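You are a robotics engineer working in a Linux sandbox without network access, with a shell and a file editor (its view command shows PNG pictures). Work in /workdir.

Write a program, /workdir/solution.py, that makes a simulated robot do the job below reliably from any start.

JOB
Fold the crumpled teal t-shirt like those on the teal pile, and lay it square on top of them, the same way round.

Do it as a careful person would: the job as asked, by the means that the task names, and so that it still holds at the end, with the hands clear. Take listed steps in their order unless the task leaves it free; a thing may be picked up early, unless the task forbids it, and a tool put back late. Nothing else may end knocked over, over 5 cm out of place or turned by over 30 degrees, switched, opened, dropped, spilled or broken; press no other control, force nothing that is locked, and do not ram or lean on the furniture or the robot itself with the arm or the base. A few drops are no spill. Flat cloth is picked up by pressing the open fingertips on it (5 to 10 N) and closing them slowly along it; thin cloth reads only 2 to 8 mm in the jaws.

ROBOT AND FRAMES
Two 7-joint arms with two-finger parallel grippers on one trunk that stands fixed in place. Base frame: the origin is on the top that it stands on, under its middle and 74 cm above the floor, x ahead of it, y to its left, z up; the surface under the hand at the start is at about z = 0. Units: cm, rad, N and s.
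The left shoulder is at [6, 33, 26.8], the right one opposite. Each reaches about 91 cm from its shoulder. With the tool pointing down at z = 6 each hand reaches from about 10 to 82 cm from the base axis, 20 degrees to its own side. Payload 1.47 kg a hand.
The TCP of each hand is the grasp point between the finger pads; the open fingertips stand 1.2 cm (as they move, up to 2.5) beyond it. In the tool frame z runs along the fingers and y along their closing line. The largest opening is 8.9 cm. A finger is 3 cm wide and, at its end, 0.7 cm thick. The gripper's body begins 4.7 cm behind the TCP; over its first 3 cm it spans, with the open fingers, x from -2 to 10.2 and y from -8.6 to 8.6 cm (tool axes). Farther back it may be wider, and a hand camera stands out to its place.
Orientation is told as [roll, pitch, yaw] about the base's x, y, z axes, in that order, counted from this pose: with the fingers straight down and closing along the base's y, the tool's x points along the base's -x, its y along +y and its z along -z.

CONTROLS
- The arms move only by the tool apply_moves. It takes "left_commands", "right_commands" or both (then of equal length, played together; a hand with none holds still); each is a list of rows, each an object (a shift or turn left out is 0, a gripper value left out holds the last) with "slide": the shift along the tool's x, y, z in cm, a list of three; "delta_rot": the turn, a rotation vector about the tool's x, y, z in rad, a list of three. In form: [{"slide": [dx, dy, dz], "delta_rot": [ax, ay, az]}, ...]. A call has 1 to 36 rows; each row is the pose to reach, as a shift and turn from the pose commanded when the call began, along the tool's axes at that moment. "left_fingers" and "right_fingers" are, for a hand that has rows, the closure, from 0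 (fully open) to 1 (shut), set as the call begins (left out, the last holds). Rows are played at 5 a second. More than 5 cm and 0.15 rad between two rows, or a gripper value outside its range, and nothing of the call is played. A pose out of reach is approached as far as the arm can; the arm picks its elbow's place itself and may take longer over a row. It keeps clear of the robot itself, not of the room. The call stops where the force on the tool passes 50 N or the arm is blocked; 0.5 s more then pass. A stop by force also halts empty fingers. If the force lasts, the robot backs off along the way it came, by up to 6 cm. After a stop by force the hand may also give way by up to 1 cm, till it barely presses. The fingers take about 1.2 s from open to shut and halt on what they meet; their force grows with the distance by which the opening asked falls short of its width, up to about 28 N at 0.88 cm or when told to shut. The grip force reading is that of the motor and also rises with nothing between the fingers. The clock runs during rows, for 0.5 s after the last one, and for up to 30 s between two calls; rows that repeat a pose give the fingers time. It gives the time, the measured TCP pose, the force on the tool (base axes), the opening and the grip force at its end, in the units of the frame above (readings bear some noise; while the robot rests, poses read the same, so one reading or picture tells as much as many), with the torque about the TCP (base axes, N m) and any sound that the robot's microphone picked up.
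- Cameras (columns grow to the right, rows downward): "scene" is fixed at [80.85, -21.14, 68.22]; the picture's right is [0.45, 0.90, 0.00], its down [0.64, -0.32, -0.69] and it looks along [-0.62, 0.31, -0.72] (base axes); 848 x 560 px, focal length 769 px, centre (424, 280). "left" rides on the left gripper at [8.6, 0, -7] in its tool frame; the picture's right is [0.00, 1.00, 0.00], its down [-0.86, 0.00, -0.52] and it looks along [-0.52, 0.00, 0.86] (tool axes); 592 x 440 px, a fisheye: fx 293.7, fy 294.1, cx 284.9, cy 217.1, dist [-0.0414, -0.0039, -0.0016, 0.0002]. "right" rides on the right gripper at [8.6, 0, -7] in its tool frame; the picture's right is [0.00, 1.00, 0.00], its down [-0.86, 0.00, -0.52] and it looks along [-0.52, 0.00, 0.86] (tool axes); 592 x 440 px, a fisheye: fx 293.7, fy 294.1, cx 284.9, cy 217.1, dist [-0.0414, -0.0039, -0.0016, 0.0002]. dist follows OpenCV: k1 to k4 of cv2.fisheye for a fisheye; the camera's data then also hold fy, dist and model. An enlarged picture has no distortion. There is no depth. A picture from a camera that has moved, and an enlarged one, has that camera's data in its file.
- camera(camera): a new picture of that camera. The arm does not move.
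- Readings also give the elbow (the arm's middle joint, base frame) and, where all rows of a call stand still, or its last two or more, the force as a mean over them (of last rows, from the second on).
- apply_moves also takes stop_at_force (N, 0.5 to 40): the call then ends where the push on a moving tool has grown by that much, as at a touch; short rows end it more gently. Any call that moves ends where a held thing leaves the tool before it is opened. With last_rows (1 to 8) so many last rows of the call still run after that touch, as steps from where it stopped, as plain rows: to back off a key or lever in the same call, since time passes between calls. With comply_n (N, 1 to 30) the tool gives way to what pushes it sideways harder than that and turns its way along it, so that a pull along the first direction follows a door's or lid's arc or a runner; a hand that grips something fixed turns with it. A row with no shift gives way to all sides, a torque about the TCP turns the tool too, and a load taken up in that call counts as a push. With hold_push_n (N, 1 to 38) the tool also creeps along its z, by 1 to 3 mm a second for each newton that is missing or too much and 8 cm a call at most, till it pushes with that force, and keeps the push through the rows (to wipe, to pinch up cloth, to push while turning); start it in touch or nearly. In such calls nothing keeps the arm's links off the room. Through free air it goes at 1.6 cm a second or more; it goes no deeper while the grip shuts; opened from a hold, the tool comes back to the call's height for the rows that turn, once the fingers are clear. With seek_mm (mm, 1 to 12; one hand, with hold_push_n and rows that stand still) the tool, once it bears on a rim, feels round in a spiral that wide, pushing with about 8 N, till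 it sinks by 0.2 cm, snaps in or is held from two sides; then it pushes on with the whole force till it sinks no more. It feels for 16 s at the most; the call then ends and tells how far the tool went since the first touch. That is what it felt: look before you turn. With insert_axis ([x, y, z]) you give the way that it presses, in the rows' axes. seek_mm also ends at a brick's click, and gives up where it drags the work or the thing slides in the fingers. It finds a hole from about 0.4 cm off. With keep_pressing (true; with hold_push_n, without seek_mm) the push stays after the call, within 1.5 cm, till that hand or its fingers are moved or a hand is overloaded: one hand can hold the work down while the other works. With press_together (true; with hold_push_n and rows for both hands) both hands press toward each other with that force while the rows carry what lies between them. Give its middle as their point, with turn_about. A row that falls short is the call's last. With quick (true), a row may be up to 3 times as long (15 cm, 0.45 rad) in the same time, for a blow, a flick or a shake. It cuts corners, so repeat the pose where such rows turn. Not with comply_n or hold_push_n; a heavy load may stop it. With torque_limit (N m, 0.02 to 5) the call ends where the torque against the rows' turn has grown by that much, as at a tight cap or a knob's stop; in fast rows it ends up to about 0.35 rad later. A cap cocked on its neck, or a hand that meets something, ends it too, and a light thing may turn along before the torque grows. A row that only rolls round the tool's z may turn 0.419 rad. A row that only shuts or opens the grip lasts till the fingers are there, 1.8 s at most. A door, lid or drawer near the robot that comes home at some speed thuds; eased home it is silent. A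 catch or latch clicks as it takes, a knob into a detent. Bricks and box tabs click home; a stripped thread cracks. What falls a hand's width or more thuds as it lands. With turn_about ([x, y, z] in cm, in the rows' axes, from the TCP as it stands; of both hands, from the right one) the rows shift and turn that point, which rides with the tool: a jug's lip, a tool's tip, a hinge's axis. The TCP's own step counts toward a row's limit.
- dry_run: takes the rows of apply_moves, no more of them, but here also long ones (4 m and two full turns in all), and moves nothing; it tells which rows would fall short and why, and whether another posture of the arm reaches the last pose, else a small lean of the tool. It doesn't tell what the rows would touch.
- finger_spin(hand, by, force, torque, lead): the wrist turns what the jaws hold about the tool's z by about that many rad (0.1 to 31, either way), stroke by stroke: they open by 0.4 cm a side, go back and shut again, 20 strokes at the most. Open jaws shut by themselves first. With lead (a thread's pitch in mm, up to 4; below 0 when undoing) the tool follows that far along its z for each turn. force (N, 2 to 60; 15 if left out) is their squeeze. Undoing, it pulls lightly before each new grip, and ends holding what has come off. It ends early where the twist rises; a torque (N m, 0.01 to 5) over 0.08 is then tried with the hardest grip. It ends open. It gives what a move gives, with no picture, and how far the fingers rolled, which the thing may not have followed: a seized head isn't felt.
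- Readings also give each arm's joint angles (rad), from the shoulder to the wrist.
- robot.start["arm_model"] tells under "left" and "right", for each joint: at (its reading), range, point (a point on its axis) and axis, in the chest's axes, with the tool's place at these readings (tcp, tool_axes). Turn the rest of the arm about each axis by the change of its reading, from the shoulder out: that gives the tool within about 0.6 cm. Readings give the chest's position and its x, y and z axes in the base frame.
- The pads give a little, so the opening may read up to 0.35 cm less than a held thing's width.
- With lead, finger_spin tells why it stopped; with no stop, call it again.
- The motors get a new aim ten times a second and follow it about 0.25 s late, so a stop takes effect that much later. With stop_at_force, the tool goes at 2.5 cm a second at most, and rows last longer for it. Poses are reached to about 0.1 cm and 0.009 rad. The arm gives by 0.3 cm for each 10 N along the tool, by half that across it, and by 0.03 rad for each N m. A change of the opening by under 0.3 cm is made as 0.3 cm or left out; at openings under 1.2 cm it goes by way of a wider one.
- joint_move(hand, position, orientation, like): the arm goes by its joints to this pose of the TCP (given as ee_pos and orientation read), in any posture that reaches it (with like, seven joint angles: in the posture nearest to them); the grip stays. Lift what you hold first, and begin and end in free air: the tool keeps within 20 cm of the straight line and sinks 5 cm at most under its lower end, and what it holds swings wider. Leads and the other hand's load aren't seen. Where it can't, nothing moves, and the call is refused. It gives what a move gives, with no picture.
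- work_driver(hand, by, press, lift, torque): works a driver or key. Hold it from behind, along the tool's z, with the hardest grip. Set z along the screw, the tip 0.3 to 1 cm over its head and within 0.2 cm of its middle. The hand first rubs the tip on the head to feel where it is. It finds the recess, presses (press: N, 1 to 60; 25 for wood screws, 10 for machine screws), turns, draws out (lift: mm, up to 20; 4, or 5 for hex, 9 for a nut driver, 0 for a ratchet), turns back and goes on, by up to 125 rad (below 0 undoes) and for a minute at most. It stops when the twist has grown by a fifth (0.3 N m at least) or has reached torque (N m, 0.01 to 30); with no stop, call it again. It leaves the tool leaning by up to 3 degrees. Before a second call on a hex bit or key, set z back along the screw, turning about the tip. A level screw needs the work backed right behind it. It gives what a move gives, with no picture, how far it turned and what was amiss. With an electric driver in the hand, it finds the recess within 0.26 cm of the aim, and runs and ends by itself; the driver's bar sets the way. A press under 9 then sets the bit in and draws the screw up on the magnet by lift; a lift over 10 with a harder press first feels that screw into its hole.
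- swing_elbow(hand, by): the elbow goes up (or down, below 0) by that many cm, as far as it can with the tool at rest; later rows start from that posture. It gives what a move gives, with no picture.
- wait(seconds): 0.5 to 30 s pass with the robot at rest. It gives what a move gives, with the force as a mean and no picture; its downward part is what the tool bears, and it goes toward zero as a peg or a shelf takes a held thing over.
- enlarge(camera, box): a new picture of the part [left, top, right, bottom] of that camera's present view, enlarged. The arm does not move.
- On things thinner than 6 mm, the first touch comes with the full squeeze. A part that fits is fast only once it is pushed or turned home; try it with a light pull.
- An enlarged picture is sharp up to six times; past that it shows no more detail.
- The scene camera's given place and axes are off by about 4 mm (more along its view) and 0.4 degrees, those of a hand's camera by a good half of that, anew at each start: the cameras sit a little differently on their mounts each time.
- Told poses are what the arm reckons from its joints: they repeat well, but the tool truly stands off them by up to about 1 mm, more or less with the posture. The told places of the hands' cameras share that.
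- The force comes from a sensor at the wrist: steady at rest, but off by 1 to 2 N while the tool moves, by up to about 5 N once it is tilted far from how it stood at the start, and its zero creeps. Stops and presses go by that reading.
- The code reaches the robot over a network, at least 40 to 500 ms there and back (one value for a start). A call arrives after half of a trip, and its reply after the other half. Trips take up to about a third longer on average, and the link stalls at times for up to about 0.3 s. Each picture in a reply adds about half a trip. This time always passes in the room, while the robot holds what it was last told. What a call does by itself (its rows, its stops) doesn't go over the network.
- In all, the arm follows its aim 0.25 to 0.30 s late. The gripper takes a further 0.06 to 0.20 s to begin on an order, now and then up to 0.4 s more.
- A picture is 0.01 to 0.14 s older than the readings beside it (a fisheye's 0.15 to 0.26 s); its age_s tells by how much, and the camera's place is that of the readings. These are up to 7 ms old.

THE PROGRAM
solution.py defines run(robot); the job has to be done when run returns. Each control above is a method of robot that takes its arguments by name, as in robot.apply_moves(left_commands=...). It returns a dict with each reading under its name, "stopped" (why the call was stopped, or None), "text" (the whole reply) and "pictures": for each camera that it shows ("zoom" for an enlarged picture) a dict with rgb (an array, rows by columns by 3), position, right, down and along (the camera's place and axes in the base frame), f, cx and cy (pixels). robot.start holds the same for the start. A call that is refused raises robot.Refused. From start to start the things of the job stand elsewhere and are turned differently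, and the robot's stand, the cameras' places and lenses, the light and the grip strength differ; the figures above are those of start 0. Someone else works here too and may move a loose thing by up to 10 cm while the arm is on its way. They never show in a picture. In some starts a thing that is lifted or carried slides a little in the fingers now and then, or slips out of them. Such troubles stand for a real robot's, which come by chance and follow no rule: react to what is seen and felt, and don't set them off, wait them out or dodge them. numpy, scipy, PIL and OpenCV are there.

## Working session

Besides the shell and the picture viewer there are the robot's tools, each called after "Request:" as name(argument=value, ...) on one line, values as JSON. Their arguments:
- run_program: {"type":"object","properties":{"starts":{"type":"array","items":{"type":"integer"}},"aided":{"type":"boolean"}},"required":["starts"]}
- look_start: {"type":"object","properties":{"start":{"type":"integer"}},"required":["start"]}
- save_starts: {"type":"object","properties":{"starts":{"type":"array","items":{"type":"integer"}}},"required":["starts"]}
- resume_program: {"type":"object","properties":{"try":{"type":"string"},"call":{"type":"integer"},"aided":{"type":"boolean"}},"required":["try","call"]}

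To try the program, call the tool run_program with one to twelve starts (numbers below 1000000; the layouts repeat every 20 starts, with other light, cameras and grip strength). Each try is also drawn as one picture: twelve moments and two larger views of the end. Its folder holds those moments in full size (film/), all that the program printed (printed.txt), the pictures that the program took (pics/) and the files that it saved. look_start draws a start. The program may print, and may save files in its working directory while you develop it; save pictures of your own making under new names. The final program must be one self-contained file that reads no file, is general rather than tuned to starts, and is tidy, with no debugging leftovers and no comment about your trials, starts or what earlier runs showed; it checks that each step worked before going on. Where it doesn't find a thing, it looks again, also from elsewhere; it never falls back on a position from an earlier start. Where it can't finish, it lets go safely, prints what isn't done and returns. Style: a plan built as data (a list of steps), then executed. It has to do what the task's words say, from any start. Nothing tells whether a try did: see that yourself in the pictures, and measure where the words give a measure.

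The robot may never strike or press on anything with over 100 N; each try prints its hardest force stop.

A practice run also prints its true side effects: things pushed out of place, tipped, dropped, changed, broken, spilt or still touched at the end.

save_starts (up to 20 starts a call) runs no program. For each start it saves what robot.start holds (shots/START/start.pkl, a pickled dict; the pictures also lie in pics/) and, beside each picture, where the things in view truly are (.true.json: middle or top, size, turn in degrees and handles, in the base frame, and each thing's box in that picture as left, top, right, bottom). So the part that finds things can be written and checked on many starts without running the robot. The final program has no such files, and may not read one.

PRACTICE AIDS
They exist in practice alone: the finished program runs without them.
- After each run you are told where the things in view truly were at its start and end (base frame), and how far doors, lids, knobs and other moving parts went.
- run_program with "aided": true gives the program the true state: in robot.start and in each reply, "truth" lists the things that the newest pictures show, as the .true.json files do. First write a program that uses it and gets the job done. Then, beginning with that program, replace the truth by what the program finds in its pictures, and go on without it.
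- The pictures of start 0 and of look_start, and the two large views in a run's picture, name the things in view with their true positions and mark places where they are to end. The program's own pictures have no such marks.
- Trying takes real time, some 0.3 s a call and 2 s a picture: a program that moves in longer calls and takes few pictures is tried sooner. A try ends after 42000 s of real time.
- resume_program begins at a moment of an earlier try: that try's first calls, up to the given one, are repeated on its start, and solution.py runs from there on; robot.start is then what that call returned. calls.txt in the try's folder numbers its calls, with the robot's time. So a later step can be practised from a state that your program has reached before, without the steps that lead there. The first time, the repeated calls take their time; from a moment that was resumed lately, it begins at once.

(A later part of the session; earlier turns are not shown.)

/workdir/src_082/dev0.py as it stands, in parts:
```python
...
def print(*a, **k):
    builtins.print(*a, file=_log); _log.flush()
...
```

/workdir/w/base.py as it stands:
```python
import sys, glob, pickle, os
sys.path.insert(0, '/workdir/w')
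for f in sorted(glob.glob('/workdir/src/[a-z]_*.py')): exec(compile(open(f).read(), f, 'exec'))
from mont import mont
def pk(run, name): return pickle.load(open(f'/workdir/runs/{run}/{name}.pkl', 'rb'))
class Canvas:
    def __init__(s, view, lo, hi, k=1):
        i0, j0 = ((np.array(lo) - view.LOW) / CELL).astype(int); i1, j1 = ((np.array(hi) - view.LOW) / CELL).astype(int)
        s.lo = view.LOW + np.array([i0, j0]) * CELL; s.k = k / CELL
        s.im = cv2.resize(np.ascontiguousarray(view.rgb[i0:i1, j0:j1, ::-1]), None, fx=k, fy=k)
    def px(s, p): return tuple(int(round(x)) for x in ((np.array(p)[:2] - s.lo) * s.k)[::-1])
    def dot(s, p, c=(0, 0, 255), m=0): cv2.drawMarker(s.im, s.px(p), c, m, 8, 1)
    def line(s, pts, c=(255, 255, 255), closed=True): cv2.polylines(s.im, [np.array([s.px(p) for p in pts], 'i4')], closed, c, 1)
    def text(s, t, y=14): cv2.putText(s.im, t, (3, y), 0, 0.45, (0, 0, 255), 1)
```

```bash
cd /workdir && sed -n 420,500p src/f_job.py; cat src/d_see.py src/e_read.py src/dev0.py w/v.py w/e.py
```

```text
    print("label", job.pile.frame.local(lab.origin) - job.pile.frame.local(job.pile.label.origin), "%.1f" % np.degrees(heading(lab.u) - heading(job.pile.frame.u)))
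    truth(job.arms.robot, "packet")


class Peek:
    def do(self, arms):
        arms.robot.camera(camera="left")
        if P["scene"]: arms.robot.camera(camera="right"); arms.robot.camera(camera="scene")
        truth(arms.robot, "peek")


@dataclass
class Stage:
    """A part of the job. Its functions look, check, or return the steps that the arms take next."""
    name: str
    parts: list
    look_again: object = None                  # before a new attempt that follows a mishap
    attempts: int = 3

    def do(self, job):
        for job.attempt in range(self.attempts):
            try:
                for part in self.parts:
                    print("==", part.__name__)
                    job.arms.run(part(job) or [])
                return
            except Flaw as flaw:
                say(f"{self.name}: {flaw}")
            except Trouble as trouble:
                if job.attempt == self.attempts - 1:
                    raise
                say(f"{self.name}: {trouble}")
                job.arms.put_back()
                if self.look_again:
                    self.look_again(job)


PLAN = [
    Stage("find the pile and the shirt", [survey]),
    Stage("hang the shirt up by one side", [take_cuff, take_hem, hang, check_hang]),
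    Stage("lay it out face down", [hang_again, lay_out, find_crease]),
    Stage("fold the far side in", [fold_far_side, see_spread], attempts=1),
    Stage("hang it smooth", [take_far_side, lay_again, check_laid], see_spread),
    Stage("fold the near side in", [fold_near_side, check_strip], check_face_down),
    Stage("turn the sleeve in", [fold_sleeve, check_sleeve], check_strip),
    Stage("bring the hem within reach", [bring_hem_nearer, check_strip], check_strip),
    Stage("fold the hem up", [fold_up_hem], check_strip),
    Stage("lay the shirt on the pile", [lift_packet, lay_down_packet, tip_collar_back, see_packet], attempts=1),
    Stage("draw it square", [draw_shoulders, see_packet], see_packet),
]


def run(robot):
    job = Job(robot)
    if robot.start["t"] > 1: resume(job)
    for done, stage in enumerate(PLAN):
        try:
            stage.do(job)
            truth(robot)
        except (Trouble, robot.Refused) as trouble:
            say(f"Gave up: {trouble}. Not done: " + "; ".join(stage.name for stage in PLAN[done:]) + ".")
            job.arms.withdraw()
            return
    print("end", job.packet)
# ------------------------------------------------------------------ pictures
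CELL = 0.2                                     # cm per cell of a top view


def project(pic, points):
    """Pixel places of base-frame points; those out of view land far outside."""
    d = np.asarray(points, float) - pic["position"]
    x, y, z = d @ pic["right"], d @ pic["down"], d @ pic["along"]
    if pic.get("model") == "fisheye":
        r = np.hypot(x, y) + 1e-9
        angle = np.arctan2(r, z)
        scale, hidden = angle * np.polyval([*pic["dist"][::-1], 1], angle ** 2) / r, angle > 0.95
    else:
        scale, hidden = 1 / np.maximum(z, 1), z < 1
    u = pic["cx"] + pic["f"] * x * scale
    v = pic["cy"] + pic.get("fy", pic["f"]) * y * scale
    return np.where(hidden, -1e4, u).astype("f4"), np.where(hidden, -1e4, v).astype("f4")


def free_of_hand(pic, shut=False):
    """The part of a hand camera's picture that its own gripper leaves free."""
    v, u = np.indices(pic["rgb"].shape[:2])
    across, down = abs(u - pic["cx"]) / pic["f"], (v - pic["cy"]) / pic["f"]
    finger = (across < 0.2) & (down > 0.05) if shut else (across > 0.28) & (down > 0.1 + np.maximum(across - 0.55, 0) * 1.7)
    return ~finger & (down < 0.52)


def cells(low, high, size):
    return np.dstack(np.meshgrid(np.arange(low[0], high[0], size), np.arange(low[1], high[1], size), indexing="ij"))


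def at_height(xy, z):
    return np.concatenate([xy, np.full_like(xy[..., :1], z)], -1)


def colours(rgb):
    """Where a picture is teal, where it has the print's yellow, and its brightness."""
    r, g, b = np.moveaxis(np.log(cv2.GaussianBlur(rgb.astype("f4"), (0, 0), 0.7) + 6), 2, 0)
    return (g - r > 0.38) & (b - r > 0.22), np.minimum(r, g) - b > 0.7, g


class TopView:
    """Pictures laid on a level plane, each place taken from the camera most nearly above it."""
    LOW, HIGH = np.array([-20.0, -85.0]), np.array([115.0, 90.0])

    def __init__(self, pics, z, shut=False):
        self.xy = cells(self.LOW, self.HIGH, CELL)
        slant = np.full(self.xy.shape[:2], np.inf)
        self.rgb = np.zeros(slant.shape + (3,), "u1")
        for pic in pics:
            u, v = project(pic, at_height(self.xy, z))
            off = np.linalg.norm(self.xy - pic["position"][:2], axis=2) / (pic["position"][2] - z)
            better = (cv2.remap(free_of_hand(pic, shut).astype("u1"), u, v, cv2.INTER_NEAREST) > 0) & (off < slant)
            slant[better] = off[better]
            self.rgb[better] = cv2.remap(pic["rgb"], u, v, cv2.INTER_CUBIC, borderMode=cv2.BORDER_REPLICATE)[better]
        self.seen = np.isfinite(slant)
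        self.teal, self.yellow, _ = colours(self.rgb)

    def blobs(self, pile=None):
        """The teal things in view, largest first, leaving out the pile if it is given."""
        teal = self.teal & ~pile.covers(self.xy, 2.5) if pile else self.teal
        near_teal = cv2.morphologyEx(teal.astype("u1"), cv2.MORPH_CLOSE, disc(4)) > 0
        cloth = teal | (near_teal & cv2.dilate(self.yellow.astype("u1"), disc(0.8)).astype(bool))
        cloth = cv2.morphologyEx(cloth.astype("u1"), cv2.MORPH_OPEN, disc(0.2))
        cloth = cv2.morphologyEx(cloth, cv2.MORPH_CLOSE, disc(0.6))
        contours, _ = cv2.findContours(cloth, cv2.RETR_EXTERNAL, cv2.CHAIN_APPROX_NONE)
        found = [Blob(self, contour) for contour in contours if cv2.contourArea(contour) * CELL ** 2 > 120]
        return sorted(found, key=lambda blob: -blob.area)

    def label(self, near, forward):
        """The frame of the oblong print near a place, with u across it."""
        yellow = self.yellow & (np.linalg.norm(self.xy - near, axis=2) < 15)
        points = self.xy[cv2.morphologyEx(yellow.astype("u1"), cv2.MORPH_CLOSE, disc(1)) > 0]
        if len(points) * CELL ** 2 < 20:
            raise Trouble("the print does not show")
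        across = np.linalg.eigh(np.cov(points.T))[1][:, 0]
        return Frame(points.mean(0), across * np.sign(across @ forward))


def disc(radius):
    return cv2.getStructuringElement(cv2.MORPH_ELLIPSE, (2 * round(radius / CELL) + 1,) * 2)


class Blob:
    """One teal thing in a top view."""

    def __init__(self, view, contour):
        self.contour = contour
        self.mask = cv2.drawContours(np.zeros(view.seen.shape, "u1"), [contour], 0, 1, cv2.FILLED)
        self.outline = view.LOW + contour[:, 0, ::-1] * CELL
        self.points = view.xy[self.mask > 0]
        self.core = view.xy[cv2.erode(self.mask, disc(1.8)) > 0]
        self.print = view.xy[(self.mask > 0) & view.yellow]
        self.middle = self.points.mean(0)
        self.area = len(self.points) * CELL ** 2
        self.print_area = len(self.print) * CELL ** 2
        self.whole = view.seen[cv2.dilate(self.mask, disc(0.6)) > 0].all()
        self.box = cv2.boxPoints(cv2.minAreaRect(self.outline.astype("f4"))).astype(float)
        self.fill = self.area / np.prod(np.linalg.norm(self.box[1:3] - self.box[:2], axis=1))

    def still_in(self, pic):
        """Whether a new picture shows no bare table where this lay."""
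        teal, yellow, bright = colours(pic["rgb"])
        if not teal.any():
            return False
        bare = ~teal & ~yellow & (bright > np.median(bright[teal]))
        bare = cv2.erode(bare.astype("u1"), np.ones((5, 5))) & free_of_hand(pic)
        u, v = project(pic, at_height(self.core, 0.5))
        close = np.linalg.norm(self.core - pic["position"][:2], axis=1) < 22
        return CELL ** 2 * (close & (map_coordinates(bare, [v, u], order=0) > 0)).sum() < 15

    def notches(self):
        """The outline's bays, deepest first, as (depth, shore from rim to rim)."""
        hull = np.sort(cv2.convexHull(self.contour, returnPoints=False)[:, 0])
        bays = []
        for i, j in zip(hull, np.roll(hull, -1)):
            shore = np.roll(self.outline, -i, 0)[:(j - i) % len(self.outline) + 1]
            if np.linalg.norm(shore[-1] - shore[0]) > 1:
                depth = abs((shore - shore[0]) @ left_of(unit(shore[-1] - shore[0])))
                bays.append((depth.max(), shore))
        return sorted(bays, key=lambda bay: -bay[0])


def relief(pics, middle, half, blur):
    """Heights around a place from the parallax between pictures: (places, heights)."""
    size, levels = 0.125, np.arange(-1, 13, 0.2)
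    xy = cells(middle - half, middle + half, size)

    def smooth(image, cm):
        return cv2.GaussianBlur(image, (0, 0), cm / size)

    greys = [cv2.GaussianBlur(np.log(pic["rgb"].astype("f4").sum(2) + 20), (0, 0), 1) for pic in pics]
    match = []
    for z in levels:
        laid = [cv2.remap(grey, *project(pic, at_height(xy, z)), cv2.INTER_LINEAR) for pic, grey in zip(pics, greys)]
        laid = [image - smooth(image, 0.5) for image in laid]
        laid = [image / np.sqrt(smooth(image ** 2, 0.5) + 1e-5) for image in laid]
        match.append(smooth(sum(a * b for i, a in enumerate(laid) for b in laid[:i]), blur))
    return xy, cv2.medianBlur(levels[np.argmax(match, 0)].astype("f4"), 5)


# ------------------------------------------------------------------ shapes
COLLAR = 15.6                                  # from tip to tip


@dataclass
class Pile:
    frame: Frame                               # at its middle; u runs from the collar to the fold
    length: float
    width: float
    top: float
    label: Frame = None                        # the print on top
    collar: float = None                       # its height

    @classmethod
    def of(cls, blob, top):
        short, long = sorted(np.diff(blob.box[:3], axis=0), key=np.linalg.norm)
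        middle = blob.box.mean(0)
        u = unit(long) * np.copysign(1, (blob.middle - middle) @ long)      # the collar's end is the emptier one
        return cls(Frame(middle, u), np.linalg.norm(long), np.linalg.norm(short), top)

    def rolled(self, floor):
        return self.collar > floor + 4

    def covers(self, xy, margin):
        return (abs(self.frame.local(xy)) < np.array([self.length, self.width]) / 2 + margin).all(-1)


class Heap:
    """The crumpled shirt: its axis from the collar's end, the hem corner, and roughly the cuff."""

    def __init__(self, blob):
        depth, shore = blob.notches()[0]
        if depth < 2.5 or not blob.print_area:
            raise Trouble("no hem corner shows on the heap")
        axis = np.linalg.eigh(np.cov(blob.points.T))[1][:, 1]
        self.axis = axis * np.sign((blob.middle - blob.print.mean(0)) @ axis)
        if shore[0] @ self.axis > shore[-1] @ self.axis:
            shore = shore[::-1]
        across = left_of(self.axis)
        self.inward = across * np.sign((blob.middle - shore[-1]) @ across)
        tongue = shore[np.linalg.norm(shore - shore[-1], axis=1) < 6]
        tip = tongue[np.argmax(tongue @ (-self.axis - 0.7 * self.inward))]
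        self.hem = tip + 0.7 * self.axis
        self.cuff = self.hem - 0.9 * self.axis + 10.6 * self.inward


def sleeve_crest(pics, near):
    """The steep edge of the sleeve that lies on the heap: (place, uphill direction, height)."""
    xy, heights = relief(pics, near, 6, 0.35)
    size = xy[1, 0, 0] - xy[0, 0, 0]
    slope = np.dstack(np.gradient(cv2.GaussianBlur(heights, (0, 0), 0.5 / size)))
    uphill = unit(slope[np.linalg.norm(xy - near, axis=2) < 2.5].mean(0))
    steps = np.arange(-3, 4, 0.1)
    band = near + steps[:, None, None] * uphill + np.linspace(-1.5, 1.5, 7)[:, None] * left_of(uphill)
    profile = np.median(map_coordinates(heights, np.moveaxis((band - xy[0, 0]) / size, 2, 0), order=1), 1)
    rise = profile[10:] - profile[:-10]
    foot = np.argmax(rise[:-10])
    if rise[foot] < 1:
        raise Trouble("no sleeve shows on the heap")
    return near + steps[foot + 5] * uphill, uphill, profile[foot:foot + 20].max()


class Flat:
    """The edges of the spread or folded shirt, in a frame that runs along its far side."""

    def __init__(self, blob, bench):
        self.blob = blob
        self.set_frame(bench)
        along = np.arange(self.end + 4, self.top - 7)
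        if len(along) < 8:
            raise Trouble("the shirt is bunched up")
        slope, offset = np.polyfit(along, [self.sides(b)[1] for b in along], 1)
        self.set_frame(Frame(bench.place(offset + slope * self.top, self.top), unit(bench.u - slope * bench.v)))
        self.length = self.top - self.end

    def set_frame(self, frame):
        self.frame, self.points = frame, frame.local(self.blob.points)
        self.end, self.top = np.percentile(self.points[:, 1], 1), self.points[:, 1].max()

    def extent(self, axis, at):
        line = self.points[abs(self.points[:, 1 - axis] - at) < 0.5, axis]
        if not len(line):
            raise Trouble("the shirt is out of shape")
        return line.min(), line.max()

    def sides(self, b):
        return self.extent(0, b)

    def ends(self, a):
        return self.extent(1, a)

    def sticking_out(self, side):
        """A place to pinch what sticks out beyond the near side in the collar's half, or None."""
        out = self.points[(self.points[:, 0] < side - 1.2) & (self.points[:, 1] > self.top - 33)]
        if len(out) * CELL ** 2 < 3:
            return None
        tip = out[:, 0].min()
        return np.array([tip + 0.8, np.median(out[out[:, 0] < tip + 2.5, 1])])

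    def neck(self):
        """Where across the shirt the dip of the neck lies, or None."""
        for depth, shore in self.blob.notches():
            rims = self.frame.local(shore[[0, -1]])
            if 1 < depth < 3.2 and rims[:, 1].min() > self.top - 2.8 and abs(np.ptp(rims[:, 0]) - COLLAR) < 1.9:
                return rims[:, 0].mean()
        return None

    def collar(self):
        """The collar's middle, from its near tip if the far one does not show."""
        return self.neck() or topmost(self.points, -30, -16)[0] + COLLAR / 2


def topmost(points, low, high):
    """Of the points in a band along the shirt, the one furthest toward the collar's end."""
    band = points[(low < points[:, 0]) & (points[:, 0] < high)]
    if not len(band):
        raise Trouble("the shirt is out of shape")
    return band[np.argmax(band[:, 1])]


# ---- development harness
import os, re, time, builtins, json
START = int((re.findall(r"start(\d+)", os.getcwd()) or [0])[0])
_log = open("log.txt", "a")
def print(*a, **k):
    builtins.print(*a, file=_log); _log.flush()
class Spy:
    def __init__(s, r): s.r = r; s.start = r.start; s.Refused = r.Refused; s.t0 = time.time(); s.n = 0; s.truth = {}; s.note(r.start)
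    def note(s, l):
        for t in l.get("truth") or []: s.truth.setdefault(t["name"], {}); s.truth[t["name"]][t["centre"][2] > 2.5 if "folded" in t["name"] else 0] = t
    def __getattr__(s, name):
        def call(**k):
            l = getattr(s.r, name)(**k); s.n += 1; s.note(l)
            if name in ("apply_moves", "joint_move", "wait", "swing_elbow"):
                extra = [x for x in l["text"].split("\n") if not x.startswith(("t:", "left_", "right_", "chest", "left joints", "right joints"))]
                f = lambda v, n=1: ",".join(f"{x:.{n}f}" for x in v)
                print(f"#{s.n} t={l['t']:.0f} {name[:5]}", " | ".join(
                    f"{f(l[h+'_ee_pos'])} o{f(l[h+'_orientation'],2)} F{f(l[h+'_ft_force'])} w{l[h+'_gripper_width']} g{l[h+'_grip_force']:.0f} j{f(l[h+'_joint angles'])} e{f(l[h+'_elbow'],0)}" for h in HANDS), *[e[:260] for e in extra])
            return l
        return call
def truth(robot, tag=""):
    t = robot.truth.get("teal t-shirt", {}).get(0); p = robot.truth.get("folded teal t-shirt", {}).get(True)
    if t: print("   TRUTH", tag, t["own_corners"], "neck", t["neck"], "open", t["lies_open"], "top", t["top_z"], "pile", p and (p["centre"], p["yaw"]), "box", t["corners"], t["centre"])
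def save_pics(name, pics):
    import pickle; pickle.dump(pics, open(name + ".pkl", "wb"))
def vary():
    P["tip"] = (START // 2) % 2
def resume2(job):
    pass
LAY = {1: (42, 35), 4: (47, 50), 7: (47, 35), 8: (42, 50), 16: (42, 50), 19: (42, 50), 11: (42, 45), 12: (37, 45), 18: (47, 50)}
def say(text):
    print("SAY", text); builtins.print(text[:150])
def resume(job):
    c = np.array(LAY.get(START % 20, (47, 45)), float)
    job.pile = Pile(Frame(c + (0.4, 0), BASE.u), 35.3, 28.2, 3.5, Frame(c + (0.8, 0), BASE.u)); job.bench = Frame(np.array([min(43.5, c[0] + 6), min(c[1] - 19.4, 26)]), BASE.u)
    resume2(job)
real_run = run
def run(robot):
    np.set_printoptions(precision=2, suppress=True, legacy="1.25")
    vary(); real_run(Spy(robot))
```

```bash
cd /workdir && cat w/ed.py w/rd.py w/fin.py w/jm.py; ls runs | tail -30; python3 w/rd.py runs/086*
```

```text
import re
class Ed:
    def __init__(s,p): s.p='/workdir/src/'+p; s.s=open(s.p).read()
    def sub(s,a,b):
        assert s.s.count(a)==1,(s.s.count(a),a); s.s=s.s.replace(a,b); s.save()
    def func(s,name,new):
        m=re.search(r'^(def|class) %s\b.*?\n\n\n'%name,s.s,re.S|re.M); s.s=s.s[:m.start()]+(new.strip('\n')+'\n\n\n' if new else '')+s.s[m.end():]; s.save()
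    def save(s): open(s.p,'w').write(s.s)
"""rd.py runs: truth before/after the redraw, relative to the pile"""
import re,sys,numpy as np
for r in sys.argv[1:]:
    log=open(f'{r}/log.txt').read()
    t=re.findall(r'TRUTH packet (\[\[.*?\]\]) neck (\[.*?\]) open \S+ top (\S+) pile \((\[.*?\]), (\S+)\) box (\[\[.*?\]\]) (\[.*\])',log)
    lab=re.findall(r'\nlabel \[\s*(\S+)\s+(\S+)\s*\] (\S+)',log); ch=re.findall(r'collar height (\S+)',log)[2:]
    if not t: continue
    g=re.search(r'== lay_down_packet\n(?:back.*\n)?.*? w(\S+) .*? w(\S+) ',log).groups(); s=r[-3:]+' g%s/%s'%g
    for k,x in enumerate(t):
        own,neck,top,c,yaw,box,cen=map(eval,x); a=np.radians(yaw-90); R=np.array([[np.cos(a),-np.sin(a)],[np.sin(a),np.cos(a)]])
        L=lambda p:(np.array(p)[...,:2]-c[:2])@R
        b=L(box); far=b[b[:,0]>0]; far=far[np.argsort(far[:,1])]; h=L(own)[:2,0]
        s+=' | hem %.1f %.1f neck %.1f fold %.1f %.1f lab %.1f c%s'%(*h,L(neck)[0],*far[:,0],float(lab[k][0]),ch[k])
    print(s)
"""fin.py runs...: final pile, ortho-rectified by its own relief, pile box (true centre) and +-2.5 box; prints edges"""
exec(open('/workdir/w/base.py').read())
from vis import load
import re
ims=[]
for r in sys.argv[1:]:
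    log=open(f'{r}/log.txt').read()
    if '\nend ' not in log: print(r,'no end'); continue
    ps=pickle.load(open(sorted(glob.glob(f'{r}/pile*.pkl'))[int(os.environ.get('K',-1))],'rb')) if glob.glob(f'{r}/pile*.pkl') else [load(f) for f in sorted(glob.glob(f'{r}/pics/*_left.png'))[-2:]]
    t=re.findall(r'TRUTH.* neck (\[.*?\]) open \S+ top (\S+) pile \((\[.*?\]), (\S+)\)',log)
    if t: neck,top,c,yaw=map(eval,t[-1]); c=np.array(c[:2]); a=np.radians(yaw-90)
    else:
        m=re.findall(r'\npile .*?origin=array\((\[.*?\])\), u=array\((\[.*?\])\)','\n'+log)[0]; c,u=np.array(eval(m[0])),eval(m[1]); a=heading(u); neck=None; top=0
    F=Frame(c,np.array([np.cos(a),np.sin(a)]))
    g=cells((-23,-19),(23,19),0.125); xy=c+g[...,:1]*F.u+g[...,1:]*F.v
    hxy,h=relief(ps,c,24,0.8)
    H=map_coordinates(h,np.moveaxis((xy-hxy[0,0])/0.125,2,0),order=0,mode='nearest')
    Z=np.interp(g[...,0],[-17,-10,0,17],[4.6,5.5,5.8,6.0])
    w=np.clip((g[...,0]+3)/6,0,1)[...,None]
    L=[cv2.remap(p['rgb'],*project(p,np.dstack([xy,Z])),cv2.INTER_CUBIC) for p in ps]
    im=np.where(g[...,:1]<0,L[0],L[-1]); teal,yel,_=colours(im)
    m=cv2.morphologyEx((teal|yel).astype('u1'),cv2.MORPH_CLOSE,np.ones((7,7)))>0; m=cv2.morphologyEx(m.astype('u1'),cv2.MORPH_OPEN,np.ones((3,3)))>0
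    p=g[m]; lo,hi=p.min(0),p.max(0); core=cv2.erode(m.astype('u1'),np.ones((49,49)))>0
    print(r[5:],'u %.1f..%.1f (%.1f) v %.1f..%.1f (%.1f) fill %.2f'%(lo[0],hi[0],hi[0]-lo[0],lo[1],hi[1],hi[1]-lo[1],m.sum()*0.125**2/np.prod(hi-lo)),'h',np.percentile(H[core],[10,50,90]).round(1),'top',top,'neck',neck and F.local(np.array(neck[:2])).round(1))
    im=np.ascontiguousarray(np.clip(im*(np.array([65,145,130])/np.median(im[teal],0)),0,255).astype('u1')[...,::-1])
    for e,col in ((0,(255,255,255)),(2.5,(0,0,255))):
        cv2.rectangle(im,(int((19-14-e)*8),int((23-17.2-e)*8)),(int((19+14+e)*8),int((23+17.8+e)*8)),col,1)
    cv2.putText(im,r[5:],(4,14),0,0.5,(0,0,255),1); ims.append(im)
mont(ims,'/workdir/w/o.jpg',6,300)
import re,sys
for r in sys.argv[1:]:
    out={}; st=''
    for l in open(r+'/log.txt'):
        if l.startswith('=='): st=l[3:-1]
        js=re.findall(r' j([-\d.,]+) ',l) if l.startswith('#') else []
        for h,j in zip('LR',js):
            j=eval(j)
            for k,lim in ((0,2.8),(2,2.9),(4,2.9),(6,3.0)):
                if abs(j[k])>=lim: out[f'{st}:{h}{k+1}']=j[k]
        if 'out of reach' in l and l.startswith('#'): out[st+':OOR']=out.get(st+':OOR',0)+1
    print(r[-3:],' '.join(f'{k}={v}' for k,v in out.items()))
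079_start228
080_start233
081_start248
082_start260
082_start261
082_start262
082_start263
082_start264
082_start266
082_start267
082_start268
082_start269
082_start270
082_start271
082_start273
083_start266
084_start266
085_start266
086_start272
086_start274
086_start275
086_start276
086_start278
086_start279
086_start280
086_start281
086_start283
086_start284
086_start287
086_start289
272 g0.76/0.84 | hem -12.0 -10.2 neck -12.6 fold 18.9 20.8 lab 2.8 c4.8 | hem -11.8 -13.4 neck -15.7 fold 17.4 17.0 lab -0.8 c5.4
274 g0.87/0.97 | hem -12.7 -7.9 neck -11.5 fold 18.0 20.6 lab 3.1 c6.6 | hem -15.8 -10.3 neck -15.4 fold 14.7 16.9 lab -1.5 c7.0
275 g0.66/0.66 | hem -10.5 -9.3 neck -12.1 fold 18.9 21.1 lab 3.1 c6.2 | hem -10.3 -8.5 neck -15.9 fold 17.3 18.7 lab -1.0 c5.6
276 g1.04/0.84 | hem -11.3 -12.3 neck -13.4 fold 19.8 16.0 lab 0.8 c6.4 | hem -12.2 -14.5 neck -17.3 fold 18.0 12.9 lab -3.1 c6.6
278 g0.65/0.81 | hem -13.2 -9.5 neck -10.6 fold 17.5 17.0 lab 3.2 c7.0 | hem -18.2 -11.7 neck -15.6 fold 12.9 14.9 lab -1.7 c7.0
279 g0.64/0.77 | hem -9.7 -9.1 neck -11.7 fold 20.0 21.2 lab 3.8 c6.4 | hem -9.5 -9.0 neck -16.4 fold 18.3 19.0 lab -1.2 c5.2
280 g0.8/0.8 | hem -12.4 -9.1 neck -13.0 fold 17.7 20.5 lab 0.7 c5.4 | hem -11.9 -8.8 neck -15.7 fold 16.9 19.8 lab -1.8 c5.0
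281 g0.77/0.77 | hem -12.1 -10.1 neck -11.9 fold 19.8 17.4 lab 2.2 c5.8 | hem -18.1 -11.8 neck -17.2 fold 13.5 16.6 lab -2.2 c5.4
283 g0.76/0.71 | hem -11.2 -8.6 neck -12.5 fold 19.5 20.3 lab 2.1 c6.0 | hem -10.8 -8.5 neck -15.3 fold 18.8 18.8 lab -0.8 c5.4
284 g0.64/0.79 | hem -9.8 -9.6 neck -12.6 fold 18.9 17.1 lab 1.9 c5.6 | hem -9.7 -9.7 neck -15.8 fold 18.0 15.0 lab -1.5 c5.4
289 g0.73/0.91 | hem -11.4 -7.8 neck -12.6 fold 19.6 19.5 lab 1.6 c5.8 | hem -11.2 -7.5 neck -15.1 fold 18.2 18.9 lab -0.9 c6.2
```

```bash
cd /workdir && cat > w/rp.py <<'EOF'
"""rp.py runs: redraw pinch: forward finger place, hem place, width"""
import re,sys,numpy as np
for r in sys.argv[1:]:
    log=open(f'{r}/log.txt').read()
    t=re.findall(r'TRUTH packet (\[\[.*?\]\]) neck (\[.*?\]) open \S+ top (\S+) pile \((\[.*?\]), (\S+)\) box (\[\[.*?\]\]) (\[.*\])',log)
    if not t: continue
    parts=log.split('== draw_shoulders')[1:]
    for k,part in enumerate(parts):
        if k+1>=len(t): break
        own,neck,top,c,yaw,box,cen=map(eval,t[k]); a=np.radians(yaw-90); R=np.array([[np.cos(a),-np.sin(a)],[np.sin(a),np.cos(a)]])
        L=lambda p:(np.array(p)[...,:2]-c[:2])@R
        own2=eval(t[k+1][0])
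        rows=[l for l in part.split('==')[0].split('\n') if l.startswith('#')]
        s=r[-3:]
        for h in (0,1):
            got=[]
            prev=5
            for l in rows:
                m=re.findall(r' ([-\d.,]+) o\S+ F(\S+) w(\S+) g',l)[h]
                w=float(m[2])
                if w<2 and prev>2: got.append('%.1f,%.1f w%.2f'%(*L(eval(m[0])),w))
                prev=w
            s+=' | '+'; '.join(got)+'  hem %.1f,%.1f -> %.1f'%(*L(own)[h],L(own2)[h,0])
        print(s)
EOF
python3 w/rp.py runs/082* runs/086*
```

```text
260 | -9.5,12.4 w0.21  hem -10.7,-6.8 -> -10.4 | -10.0,-11.8 w0.35  hem -8.3,11.2 -> -8.2
261 | -9.5,12.1 w0.36  hem -11.1,-9.5 -> -10.7 | -10.0,-11.8 w0.27  hem -8.3,12.1 -> -7.9
262 | -9.4,12.2 w0.00; -8.8,12.3 w0.00; -8.0,12.2 w0.00; -7.2,12.2 w0.20  hem -9.5,-4.2 -> -9.5 | -9.8,-11.7 w0.16  hem -9.9,8.9 -> -7.6
263 | -9.6,12.5 w0.22  hem -9.7,-6.9 -> -7.8 | -10.2,-11.6 w0.00; -9.3,-11.7 w0.00; -8.6,-11.8 w0.00; -7.8,-11.8 w0.00  hem -11.0,11.7 -> -10.0
263 | -9.9,12.5 w0.00; -9.0,12.5 w0.41  hem -7.9,-6.8 -> -8.2 | -10.2,-11.7 w0.00; -9.4,-11.7 w0.00; -8.7,-11.7 w0.00; -7.9,-11.8 w0.00  hem -10.1,11.9 -> -9.5
264 | -10.0,12.2 w0.23  hem -10.8,-9.8 -> -10.7 | -9.3,-12.4 w0.23  hem -6.8,9.5 -> -6.7
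266 | -8.9,12.4 w0.00; -8.0,12.4 w0.36  hem -10.4,-6.6 -> -10.0 | -9.3,-11.7 w0.13  hem -9.1,12.9 -> -8.3
267 | -10.8,12.3 w0.00; -10.1,12.2 w0.24  hem -11.4,-5.9 -> -14.2 | -10.2,-11.7 w0.00; -9.5,-11.7 w0.19  hem -9.7,7.5 -> -12.2
268 | -9.1,12.8 w0.00; -8.4,12.7 w0.16  hem -9.0,-8.0 -> -8.0 | -9.4,-11.7 w0.00; -8.7,-11.6 w0.00; -8.0,-11.7 w0.20  hem -8.6,9.7 -> -8.2
270 | -9.1,12.5 w0.30  hem -10.8,-5.8 -> -10.8 | -9.5,-11.8 w0.46  hem -9.5,7.9 -> -9.5
271 | -9.5,12.6 w0.20  hem -10.2,-6.9 -> -9.9 | -10.0,-11.4 w0.23  hem -8.2,9.1 -> -8.1
273 | -8.7,11.8 w0.57  hem -8.5,-5.9 -> -8.3 | -9.4,-12.1 w0.27  hem -7.8,9.2 -> -7.6
272 | -8.7,12.6 w0.44  hem -12.0,-6.0 -> -11.8 | -10.1,-11.2 w0.32  hem -10.2,10.4 -> -13.4
274 | -8.4,12.3 w0.32  hem -12.7,-7.0 -> -15.8 | -9.4,-11.6 w0.76  hem -7.9,7.8 -> -10.3
275 | -8.2,12.1 w0.55  hem -10.5,-7.4 -> -10.3 | -9.6,-11.9 w0.51  hem -9.3,10.0 -> -8.5
276 | -9.7,12.0 w0.67  hem -11.3,-8.9 -> -12.2 | -8.5,-12.6 w0.31  hem -12.3,11.5 -> -14.5
278 | -7.8,12.6 w0.39  hem -13.2,-6.7 -> -18.2 | -9.5,-11.9 w0.47  hem -9.5,10.9 -> -11.7
279 | -7.8,12.4 w0.61  hem -9.7,-6.6 -> -9.5 | -8.8,-11.8 w0.29  hem -9.1,8.1 -> -9.0
280 | -9.1,11.9 w0.25  hem -12.4,-9.0 -> -11.9 | -10.4,-11.9 w0.40  hem -9.1,10.8 -> -8.8
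281 | -10.0,12.6 w0.41  hem -12.1,-8.6 -> -18.1 | -7.7,-11.5 w0.67  hem -10.1,8.3 -> -11.8
283 | -9.2,12.2 w0.39  hem -11.2,-7.8 -> -10.8 | -10.6,-11.9 w0.23  hem -8.6,6.5 -> -8.5
284 | -8.4,11.9 w0.40  hem -9.8,-9.1 -> -9.7 | -10.3,-12.4 w0.55  hem -9.6,14.8 -> -9.7
289 | -9.7,12.3 w0.38  hem -11.4,-7.4 -> -11.2 | -10.8,-11.8 w0.28  hem -7.8,8.7 -> -7.5
```

```bash
cd /workdir && K=-2 python3 w/fin.py runs/086*
```

```text
086_start272 u -16.8..20.2 (37.0) v -14.5..14.8 (29.2) fill 0.87 h [4.  5.  5.8] top 8.6 neck [-15.7   0.2]
086_start274 u -16.6..20.6 (37.2) v -15.5..14.0 (29.5) fill 0.87 h [5.8 6.6 7.2] top 8.1 neck [-15.4  -0.9]
086_start275 u -17.0..20.4 (37.4) v -16.2..14.1 (30.4) fill 0.90 h [5.2 6.4 6.8] top 7.7 neck [-15.9  -0.6]
086_start276 u -16.6..20.5 (37.1) v -16.2..16.6 (32.9) fill 0.81 h [5.8 6.8 7.4] top 8.2 neck [-17.3  -1.6]
086_start278 u -16.9..18.9 (35.8) v -14.5..14.6 (29.1) fill 0.89 h [5.6 7.2 8.2] top 9.2 neck [-15.6   0.4]
086_start279 u -16.8..20.0 (36.8) v -13.9..14.0 (27.9) fill 0.93 h [5.  6.2 7. ] top 7.5 neck [-16.4  -0.1]
086_start280 u -16.5..20.2 (36.8) v -16.5..13.4 (29.9) fill 0.88 h [5.  6.  6.8] top 8.3 neck [-15.7   0.6]
086_start281 u -16.8..19.4 (36.1) v -14.2..14.9 (29.1) fill 0.90 h [5.2 6.6 7.4] top 7.6 neck [-17.2  -0.1]
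086_start283 u -16.8..20.2 (37.0) v -14.1..14.0 (28.1) fill 0.91 h [5.  6.2 7.2] top 7.9 neck [-15.3   0.6]
086_start284 u -16.5..19.0 (35.5) v -15.1..14.0 (29.1) fill 0.89 h [4.6 6.6 7.8] top 8.9 neck [-15.8  -0.6]
runs/086_start287 no end
086_start289 u -16.9..19.4 (36.2) v -14.2..14.2 (28.5) fill 0.92 h [4.8 5.8 6.8] top 8.0 neck [-15.1   0.3]
```

View /workdir/w/o.jpg

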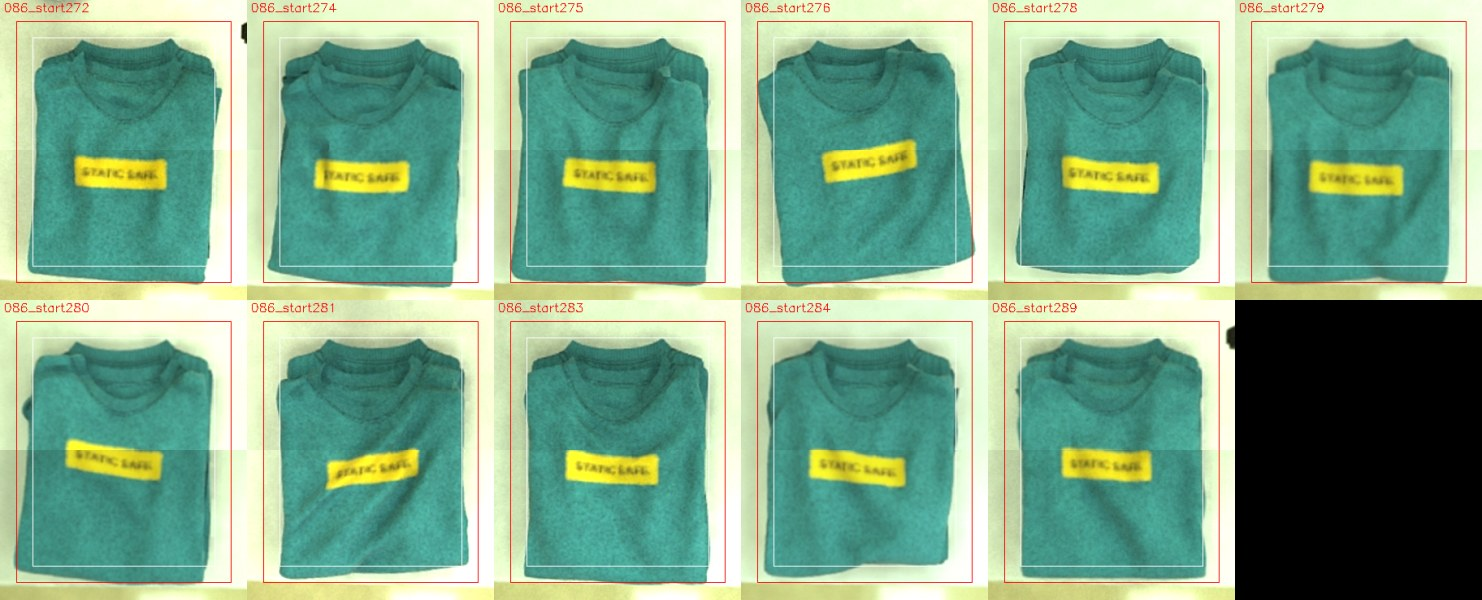

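```bash
cd /workdir && cat > w/jl.py <<'EOF'
"""jl.py run hand [from]: joint history of a hand"""
import re,sys
log=open(sys.argv[1]+'/log.txt').read(); h='LR'.index(sys.argv[2])
if len(sys.argv)>3: log=log[log.index('== '+sys.argv[3]):]
if len(sys.argv)>4: log=log[:log.index('== '+sys.argv[4])]
last=None
for l in log.split('\n'):
    if l.startswith(('==','SAY')): print(l)
    if l.startswith('#'):
        m=re.findall(r' ([-\d.,]+) (o\S+) F\S+ (w\S+) g\S+ (j\S+) (e\S+)',l)[h]
        if m[3]!=last: print(l.split()[0],*m,'OOR' if 'out of reach' in l else '')
        last=m[3]
EOF
python3 w/jl.py runs/086_start287 L fold_far_side; python3 w/jm.py runs/082* runs/086*; grep -m1 "out of reach" runs/086_start287/log.txt | cut -c250-
```

```text
== fold_far_side
#40 42.2,4.6,4.3 o-0.35,0.00,1.57 w0.19 j1.3,0.3,-0.6,2.5,-0.4,0.2,-0.4 e12,23,54 
#41 42.2,4.6,4.3 o-0.36,0.00,1.57 w3.13 j1.3,0.3,-0.6,2.5,-0.5,0.2,-0.4 e12,22,54 
#42 40.8,4.6,16.1 o-0.36,0.00,1.57 w3.13 j1.4,-0.1,-0.6,2.5,-0.6,0.6,-0.4 e9,34,56 
== see_spread
#43 41.6,10.9,38.0 o0.00,0.35,1.57 w8.88 j1.5,-0.6,-0.8,2.0,-0.1,1.3,-0.8 e9,46,54 
== take_far_side
#46 57.2,10.9,7.7 o0.15,-0.00,1.59 w4.4 j2.9,-0.8,-2.3,1.7,-0.5,1.1,-0.8 e29,36,45 
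#49 57.3,10.8,2.7 o0.15,0.01,1.59 w4.4 j2.8,-0.9,-2.3,1.7,-0.7,1.1,-0.8 e31,36,43 
#50 57.2,10.7,2.8 o0.15,-0.00,1.59 w0.32 j2.9,-0.9,-2.3,1.7,-0.6,1.1,-0.8 e31,36,43 
#51 22.4,9.4,42.3 o0.00,0.10,1.57 w0.32 j1.7,-0.8,-0.4,2.1,-0.3,1.7,-0.2 e11,50,51 
#54 22.4,11.0,42.3 o-0.00,0.11,1.57 w0.32 j1.7,-0.8,-0.4,2.1,-0.3,1.7,-0.3 e10,51,50 
== lay_again
#57 57.6,9.2,3.7 o0.50,-0.00,1.56 w0.32 j3.1,-1.2,-2.3,1.1,-0.5,1.6,-0.9 e34,31,35 
#59 59.6,9.5,11.3 o0.50,-0.00,1.58 w3.13 j3.1,-1.4,-1.7,0.8,-1.0,2.0,-0.8 e35,30,32 OOR
SAY hang it smooth: a pose is out of reach
#61 59.6,9.5,11.6 o0.50,-0.01,1.58 w5.05 j3.1,-1.4,-1.7,0.7,-1.0,2.0,-0.8 e35,30,32 OOR
SAY Gave up: a pose is out of reach. Not done: hang it smooth; fold the near side in; turn the sleeve in; bring the hem within reach; fold the hem up; lay the shirt on the pile; draw it square.
#63 59.6,9.5,11.8 o0.50,0.00,1.58 w5.05 j3.1,-1.4,-1.7,0.8,-1.0,2.0,-0.8 e35,30,32 OOR
#65 59.5,9.6,13.0 o0.50,0.00,1.58 w8.88 j3.1,-1.4,-1.7,0.7,-1.0,2.0,-0.8 e35,30,33 OOR
#66 59.4,9.7,13.9 o0.50,0.00,1.58 w8.88 j3.1,-1.3,-1.7,0.7,-1.0,2.1,-0.8 e35,30,33 OOR
#68 59.3,9.7,15.3 o0.48,0.01,1.58 w8.88 j3.1,-1.3,-1.6,0.8,-1.0,2.1,-0.8 e35,30,34 OOR
260 lay_down_packet:R7=3.0
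261 
262 
263 lay_down_packet:R7=3.0 draw_shoulders:OOR=1
264 take_far_side:L3=-2.9 check_laid:R1=3.0 fold_near_side:L1=2.8 lay_down_packet:R7=3.0
266 fold_near_side:L1=2.9 lay_down_packet:R7=3.0
267 fold_near_side:L1=2.8
268 lay_down_packet:R7=3.0 lay_down_packet:L7=-3.1 draw_shoulders:OOR=1
269 
270 
271 
273 fold_near_side:L1=2.8 lay_down_packet:R7=3.0
272 lay_down_packet:L1=-2.8 tip_collar_back:L1=-2.9 see_packet:L1=-2.9
274 lay_down_packet:R7=3.0
275 
276 lay_down_packet:R7=3.1
278 lay_again:L1=2.9 check_laid:L1=3.1 check_strip:OOR=2 lay_down_packet:R7=3.0
279 lay_down_packet:R7=3.1 lay_down_packet:L7=-3.0 tip_collar_back:L7=-3.0
280 fold_near_side:L1=2.9
281 check_laid:R1=2.8 check_laid:OOR=1
283 
284 lay_down_packet:R7=3.0
287 take_far_side:L1=2.9 lay_again:L1=3.1 lay_again:OOR=10 lay_again:R1=2.8
289 lay_down_packet:R7=3.0
 as far as the arm can: row 3 (row 3: joint 1 at its end (1 is at the shoulder); short by 3.8 cm and 0.0 rad)
```

```bash
cd /workdir && python3 w/jl.py runs/086_start283 L fold_far_side fold_near_side; python3 w/jl.py runs/082_start267 L fold_far_side fold_near_side
```

```text
== fold_far_side
#41 39.6,14.3,4.3 o-0.35,-0.00,1.57 w0.21 j0.6,0.0,-0.2,2.7,-1.1,0.2,-0.1 e12,30,56 
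#43 38.1,14.3,16.1 o-0.35,0.00,1.57 w3.13 j0.8,-0.4,-0.3,2.7,-0.6,0.6,-0.6 e2,40,56 
== see_spread
#44 41.5,20.8,38.0 o0.00,0.35,1.57 w8.88 j1.0,-0.6,-0.7,2.1,-0.0,1.4,-1.1 e3,45,54 
== take_far_side
#47 55.7,21.0,7.6 o0.15,-0.00,1.60 w4.39 j0.9,0.6,-0.8,1.9,0.5,1.1,-1.7 e21,20,49 
#50 55.5,20.9,2.8 o0.15,-0.00,1.60 w4.44 j0.9,0.7,-0.7,1.9,0.6,1.0,-1.7 e22,19,47 
#53 22.5,21.2,42.3 o0.00,0.11,1.57 w0.37 j1.2,-1.0,-0.3,2.2,-0.2,1.8,-0.6 e-1,53,48 
#57 22.5,23.3,42.3 o0.00,0.11,1.57 w0.37 j1.2,-1.0,-0.3,2.2,-0.2,1.9,-0.6 e-1,54,47 
== lay_again
#59 57.8,21.1,3.8 o0.50,0.00,1.57 w0.37 j0.7,1.0,-0.7,1.3,0.6,1.6,-1.7 e29,19,39 
#61 59.7,21.1,15.3 o0.49,0.00,1.57 w3.04 j0.6,0.9,-0.8,1.0,0.6,1.9,-1.7 e30,22,41 
== check_laid
#64 41.5,20.7,38.1 o0.00,0.35,1.57 w8.88 j1.1,-0.6,-0.7,2.1,-0.1,1.4,-1.1 e3,46,53 
== fold_far_side
#41 37.9,4.7,4.4 o-0.34,0.00,1.57 w0.19 j1.2,0.2,-0.5,2.6,-0.7,0.2,-0.1 e11,25,55 
#43 36.5,4.7,16.1 o-0.34,0.00,1.57 w3.07 j1.2,-0.2,-0.4,2.5,-0.6,0.7,-0.3 e7,36,56 
== <lambda>
#44 43.5,11.2,38.2 o-0.01,0.35,1.57 w8.88 j1.4,-0.5,-0.8,2.0,-0.1,1.3,-1.0 e8,43,55 
== take_far_side
#46 54.4,11.4,7.6 o0.15,-0.00,1.60 w4.45 j1.1,0.7,-0.9,1.8,0.7,1.1,-1.6 e19,15,47 
#48 54.5,11.5,2.8 o0.15,0.00,1.59 w4.45 j1.1,0.8,-0.8,1.8,0.7,1.0,-1.6 e20,14,45 
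#49 54.5,11.3,2.9 o0.15,0.00,1.60 w0.4 j1.1,0.8,-0.8,1.8,0.7,1.1,-1.6 e20,14,45 
#50 22.4,12.6,42.1 o-0.00,0.11,1.57 w0.4 j2.7,1.0,-2.6,2.0,0.6,2.0,-1.5 e-13,21,46 
#51 22.4,13.1,42.1 o-0.00,0.11,1.57 w0.4 j2.7,1.0,-2.6,2.1,0.6,2.0,-1.5 e-13,20,46 
#53 22.4,14.1,42.2 o-0.00,0.11,1.57 w0.4 j2.7,1.0,-2.7,2.1,0.6,2.0,-1.5 e-13,20,46 
#55 22.4,15.1,42.1 o-0.00,0.11,1.57 w0.4 j2.7,1.0,-2.7,2.1,0.6,2.0,-1.6 e-13,20,46 
== lay_again
#56 57.7,12.0,3.8 o0.50,-0.00,1.57 w0.4 j0.8,1.2,-1.0,1.1,0.9,1.8,-1.6 e29,15,35 
#59 59.6,12.1,15.3 o0.50,-0.00,1.57 w3.07 j0.7,1.1,-1.0,0.8,0.9,2.0,-1.5 e30,19,37 
== check_laid
#62 41.5,11.3,38.0 o0.00,0.35,1.57 w8.83 j2.2,0.6,-2.3,1.9,0.8,1.7,-1.7 e0,19,52 
```

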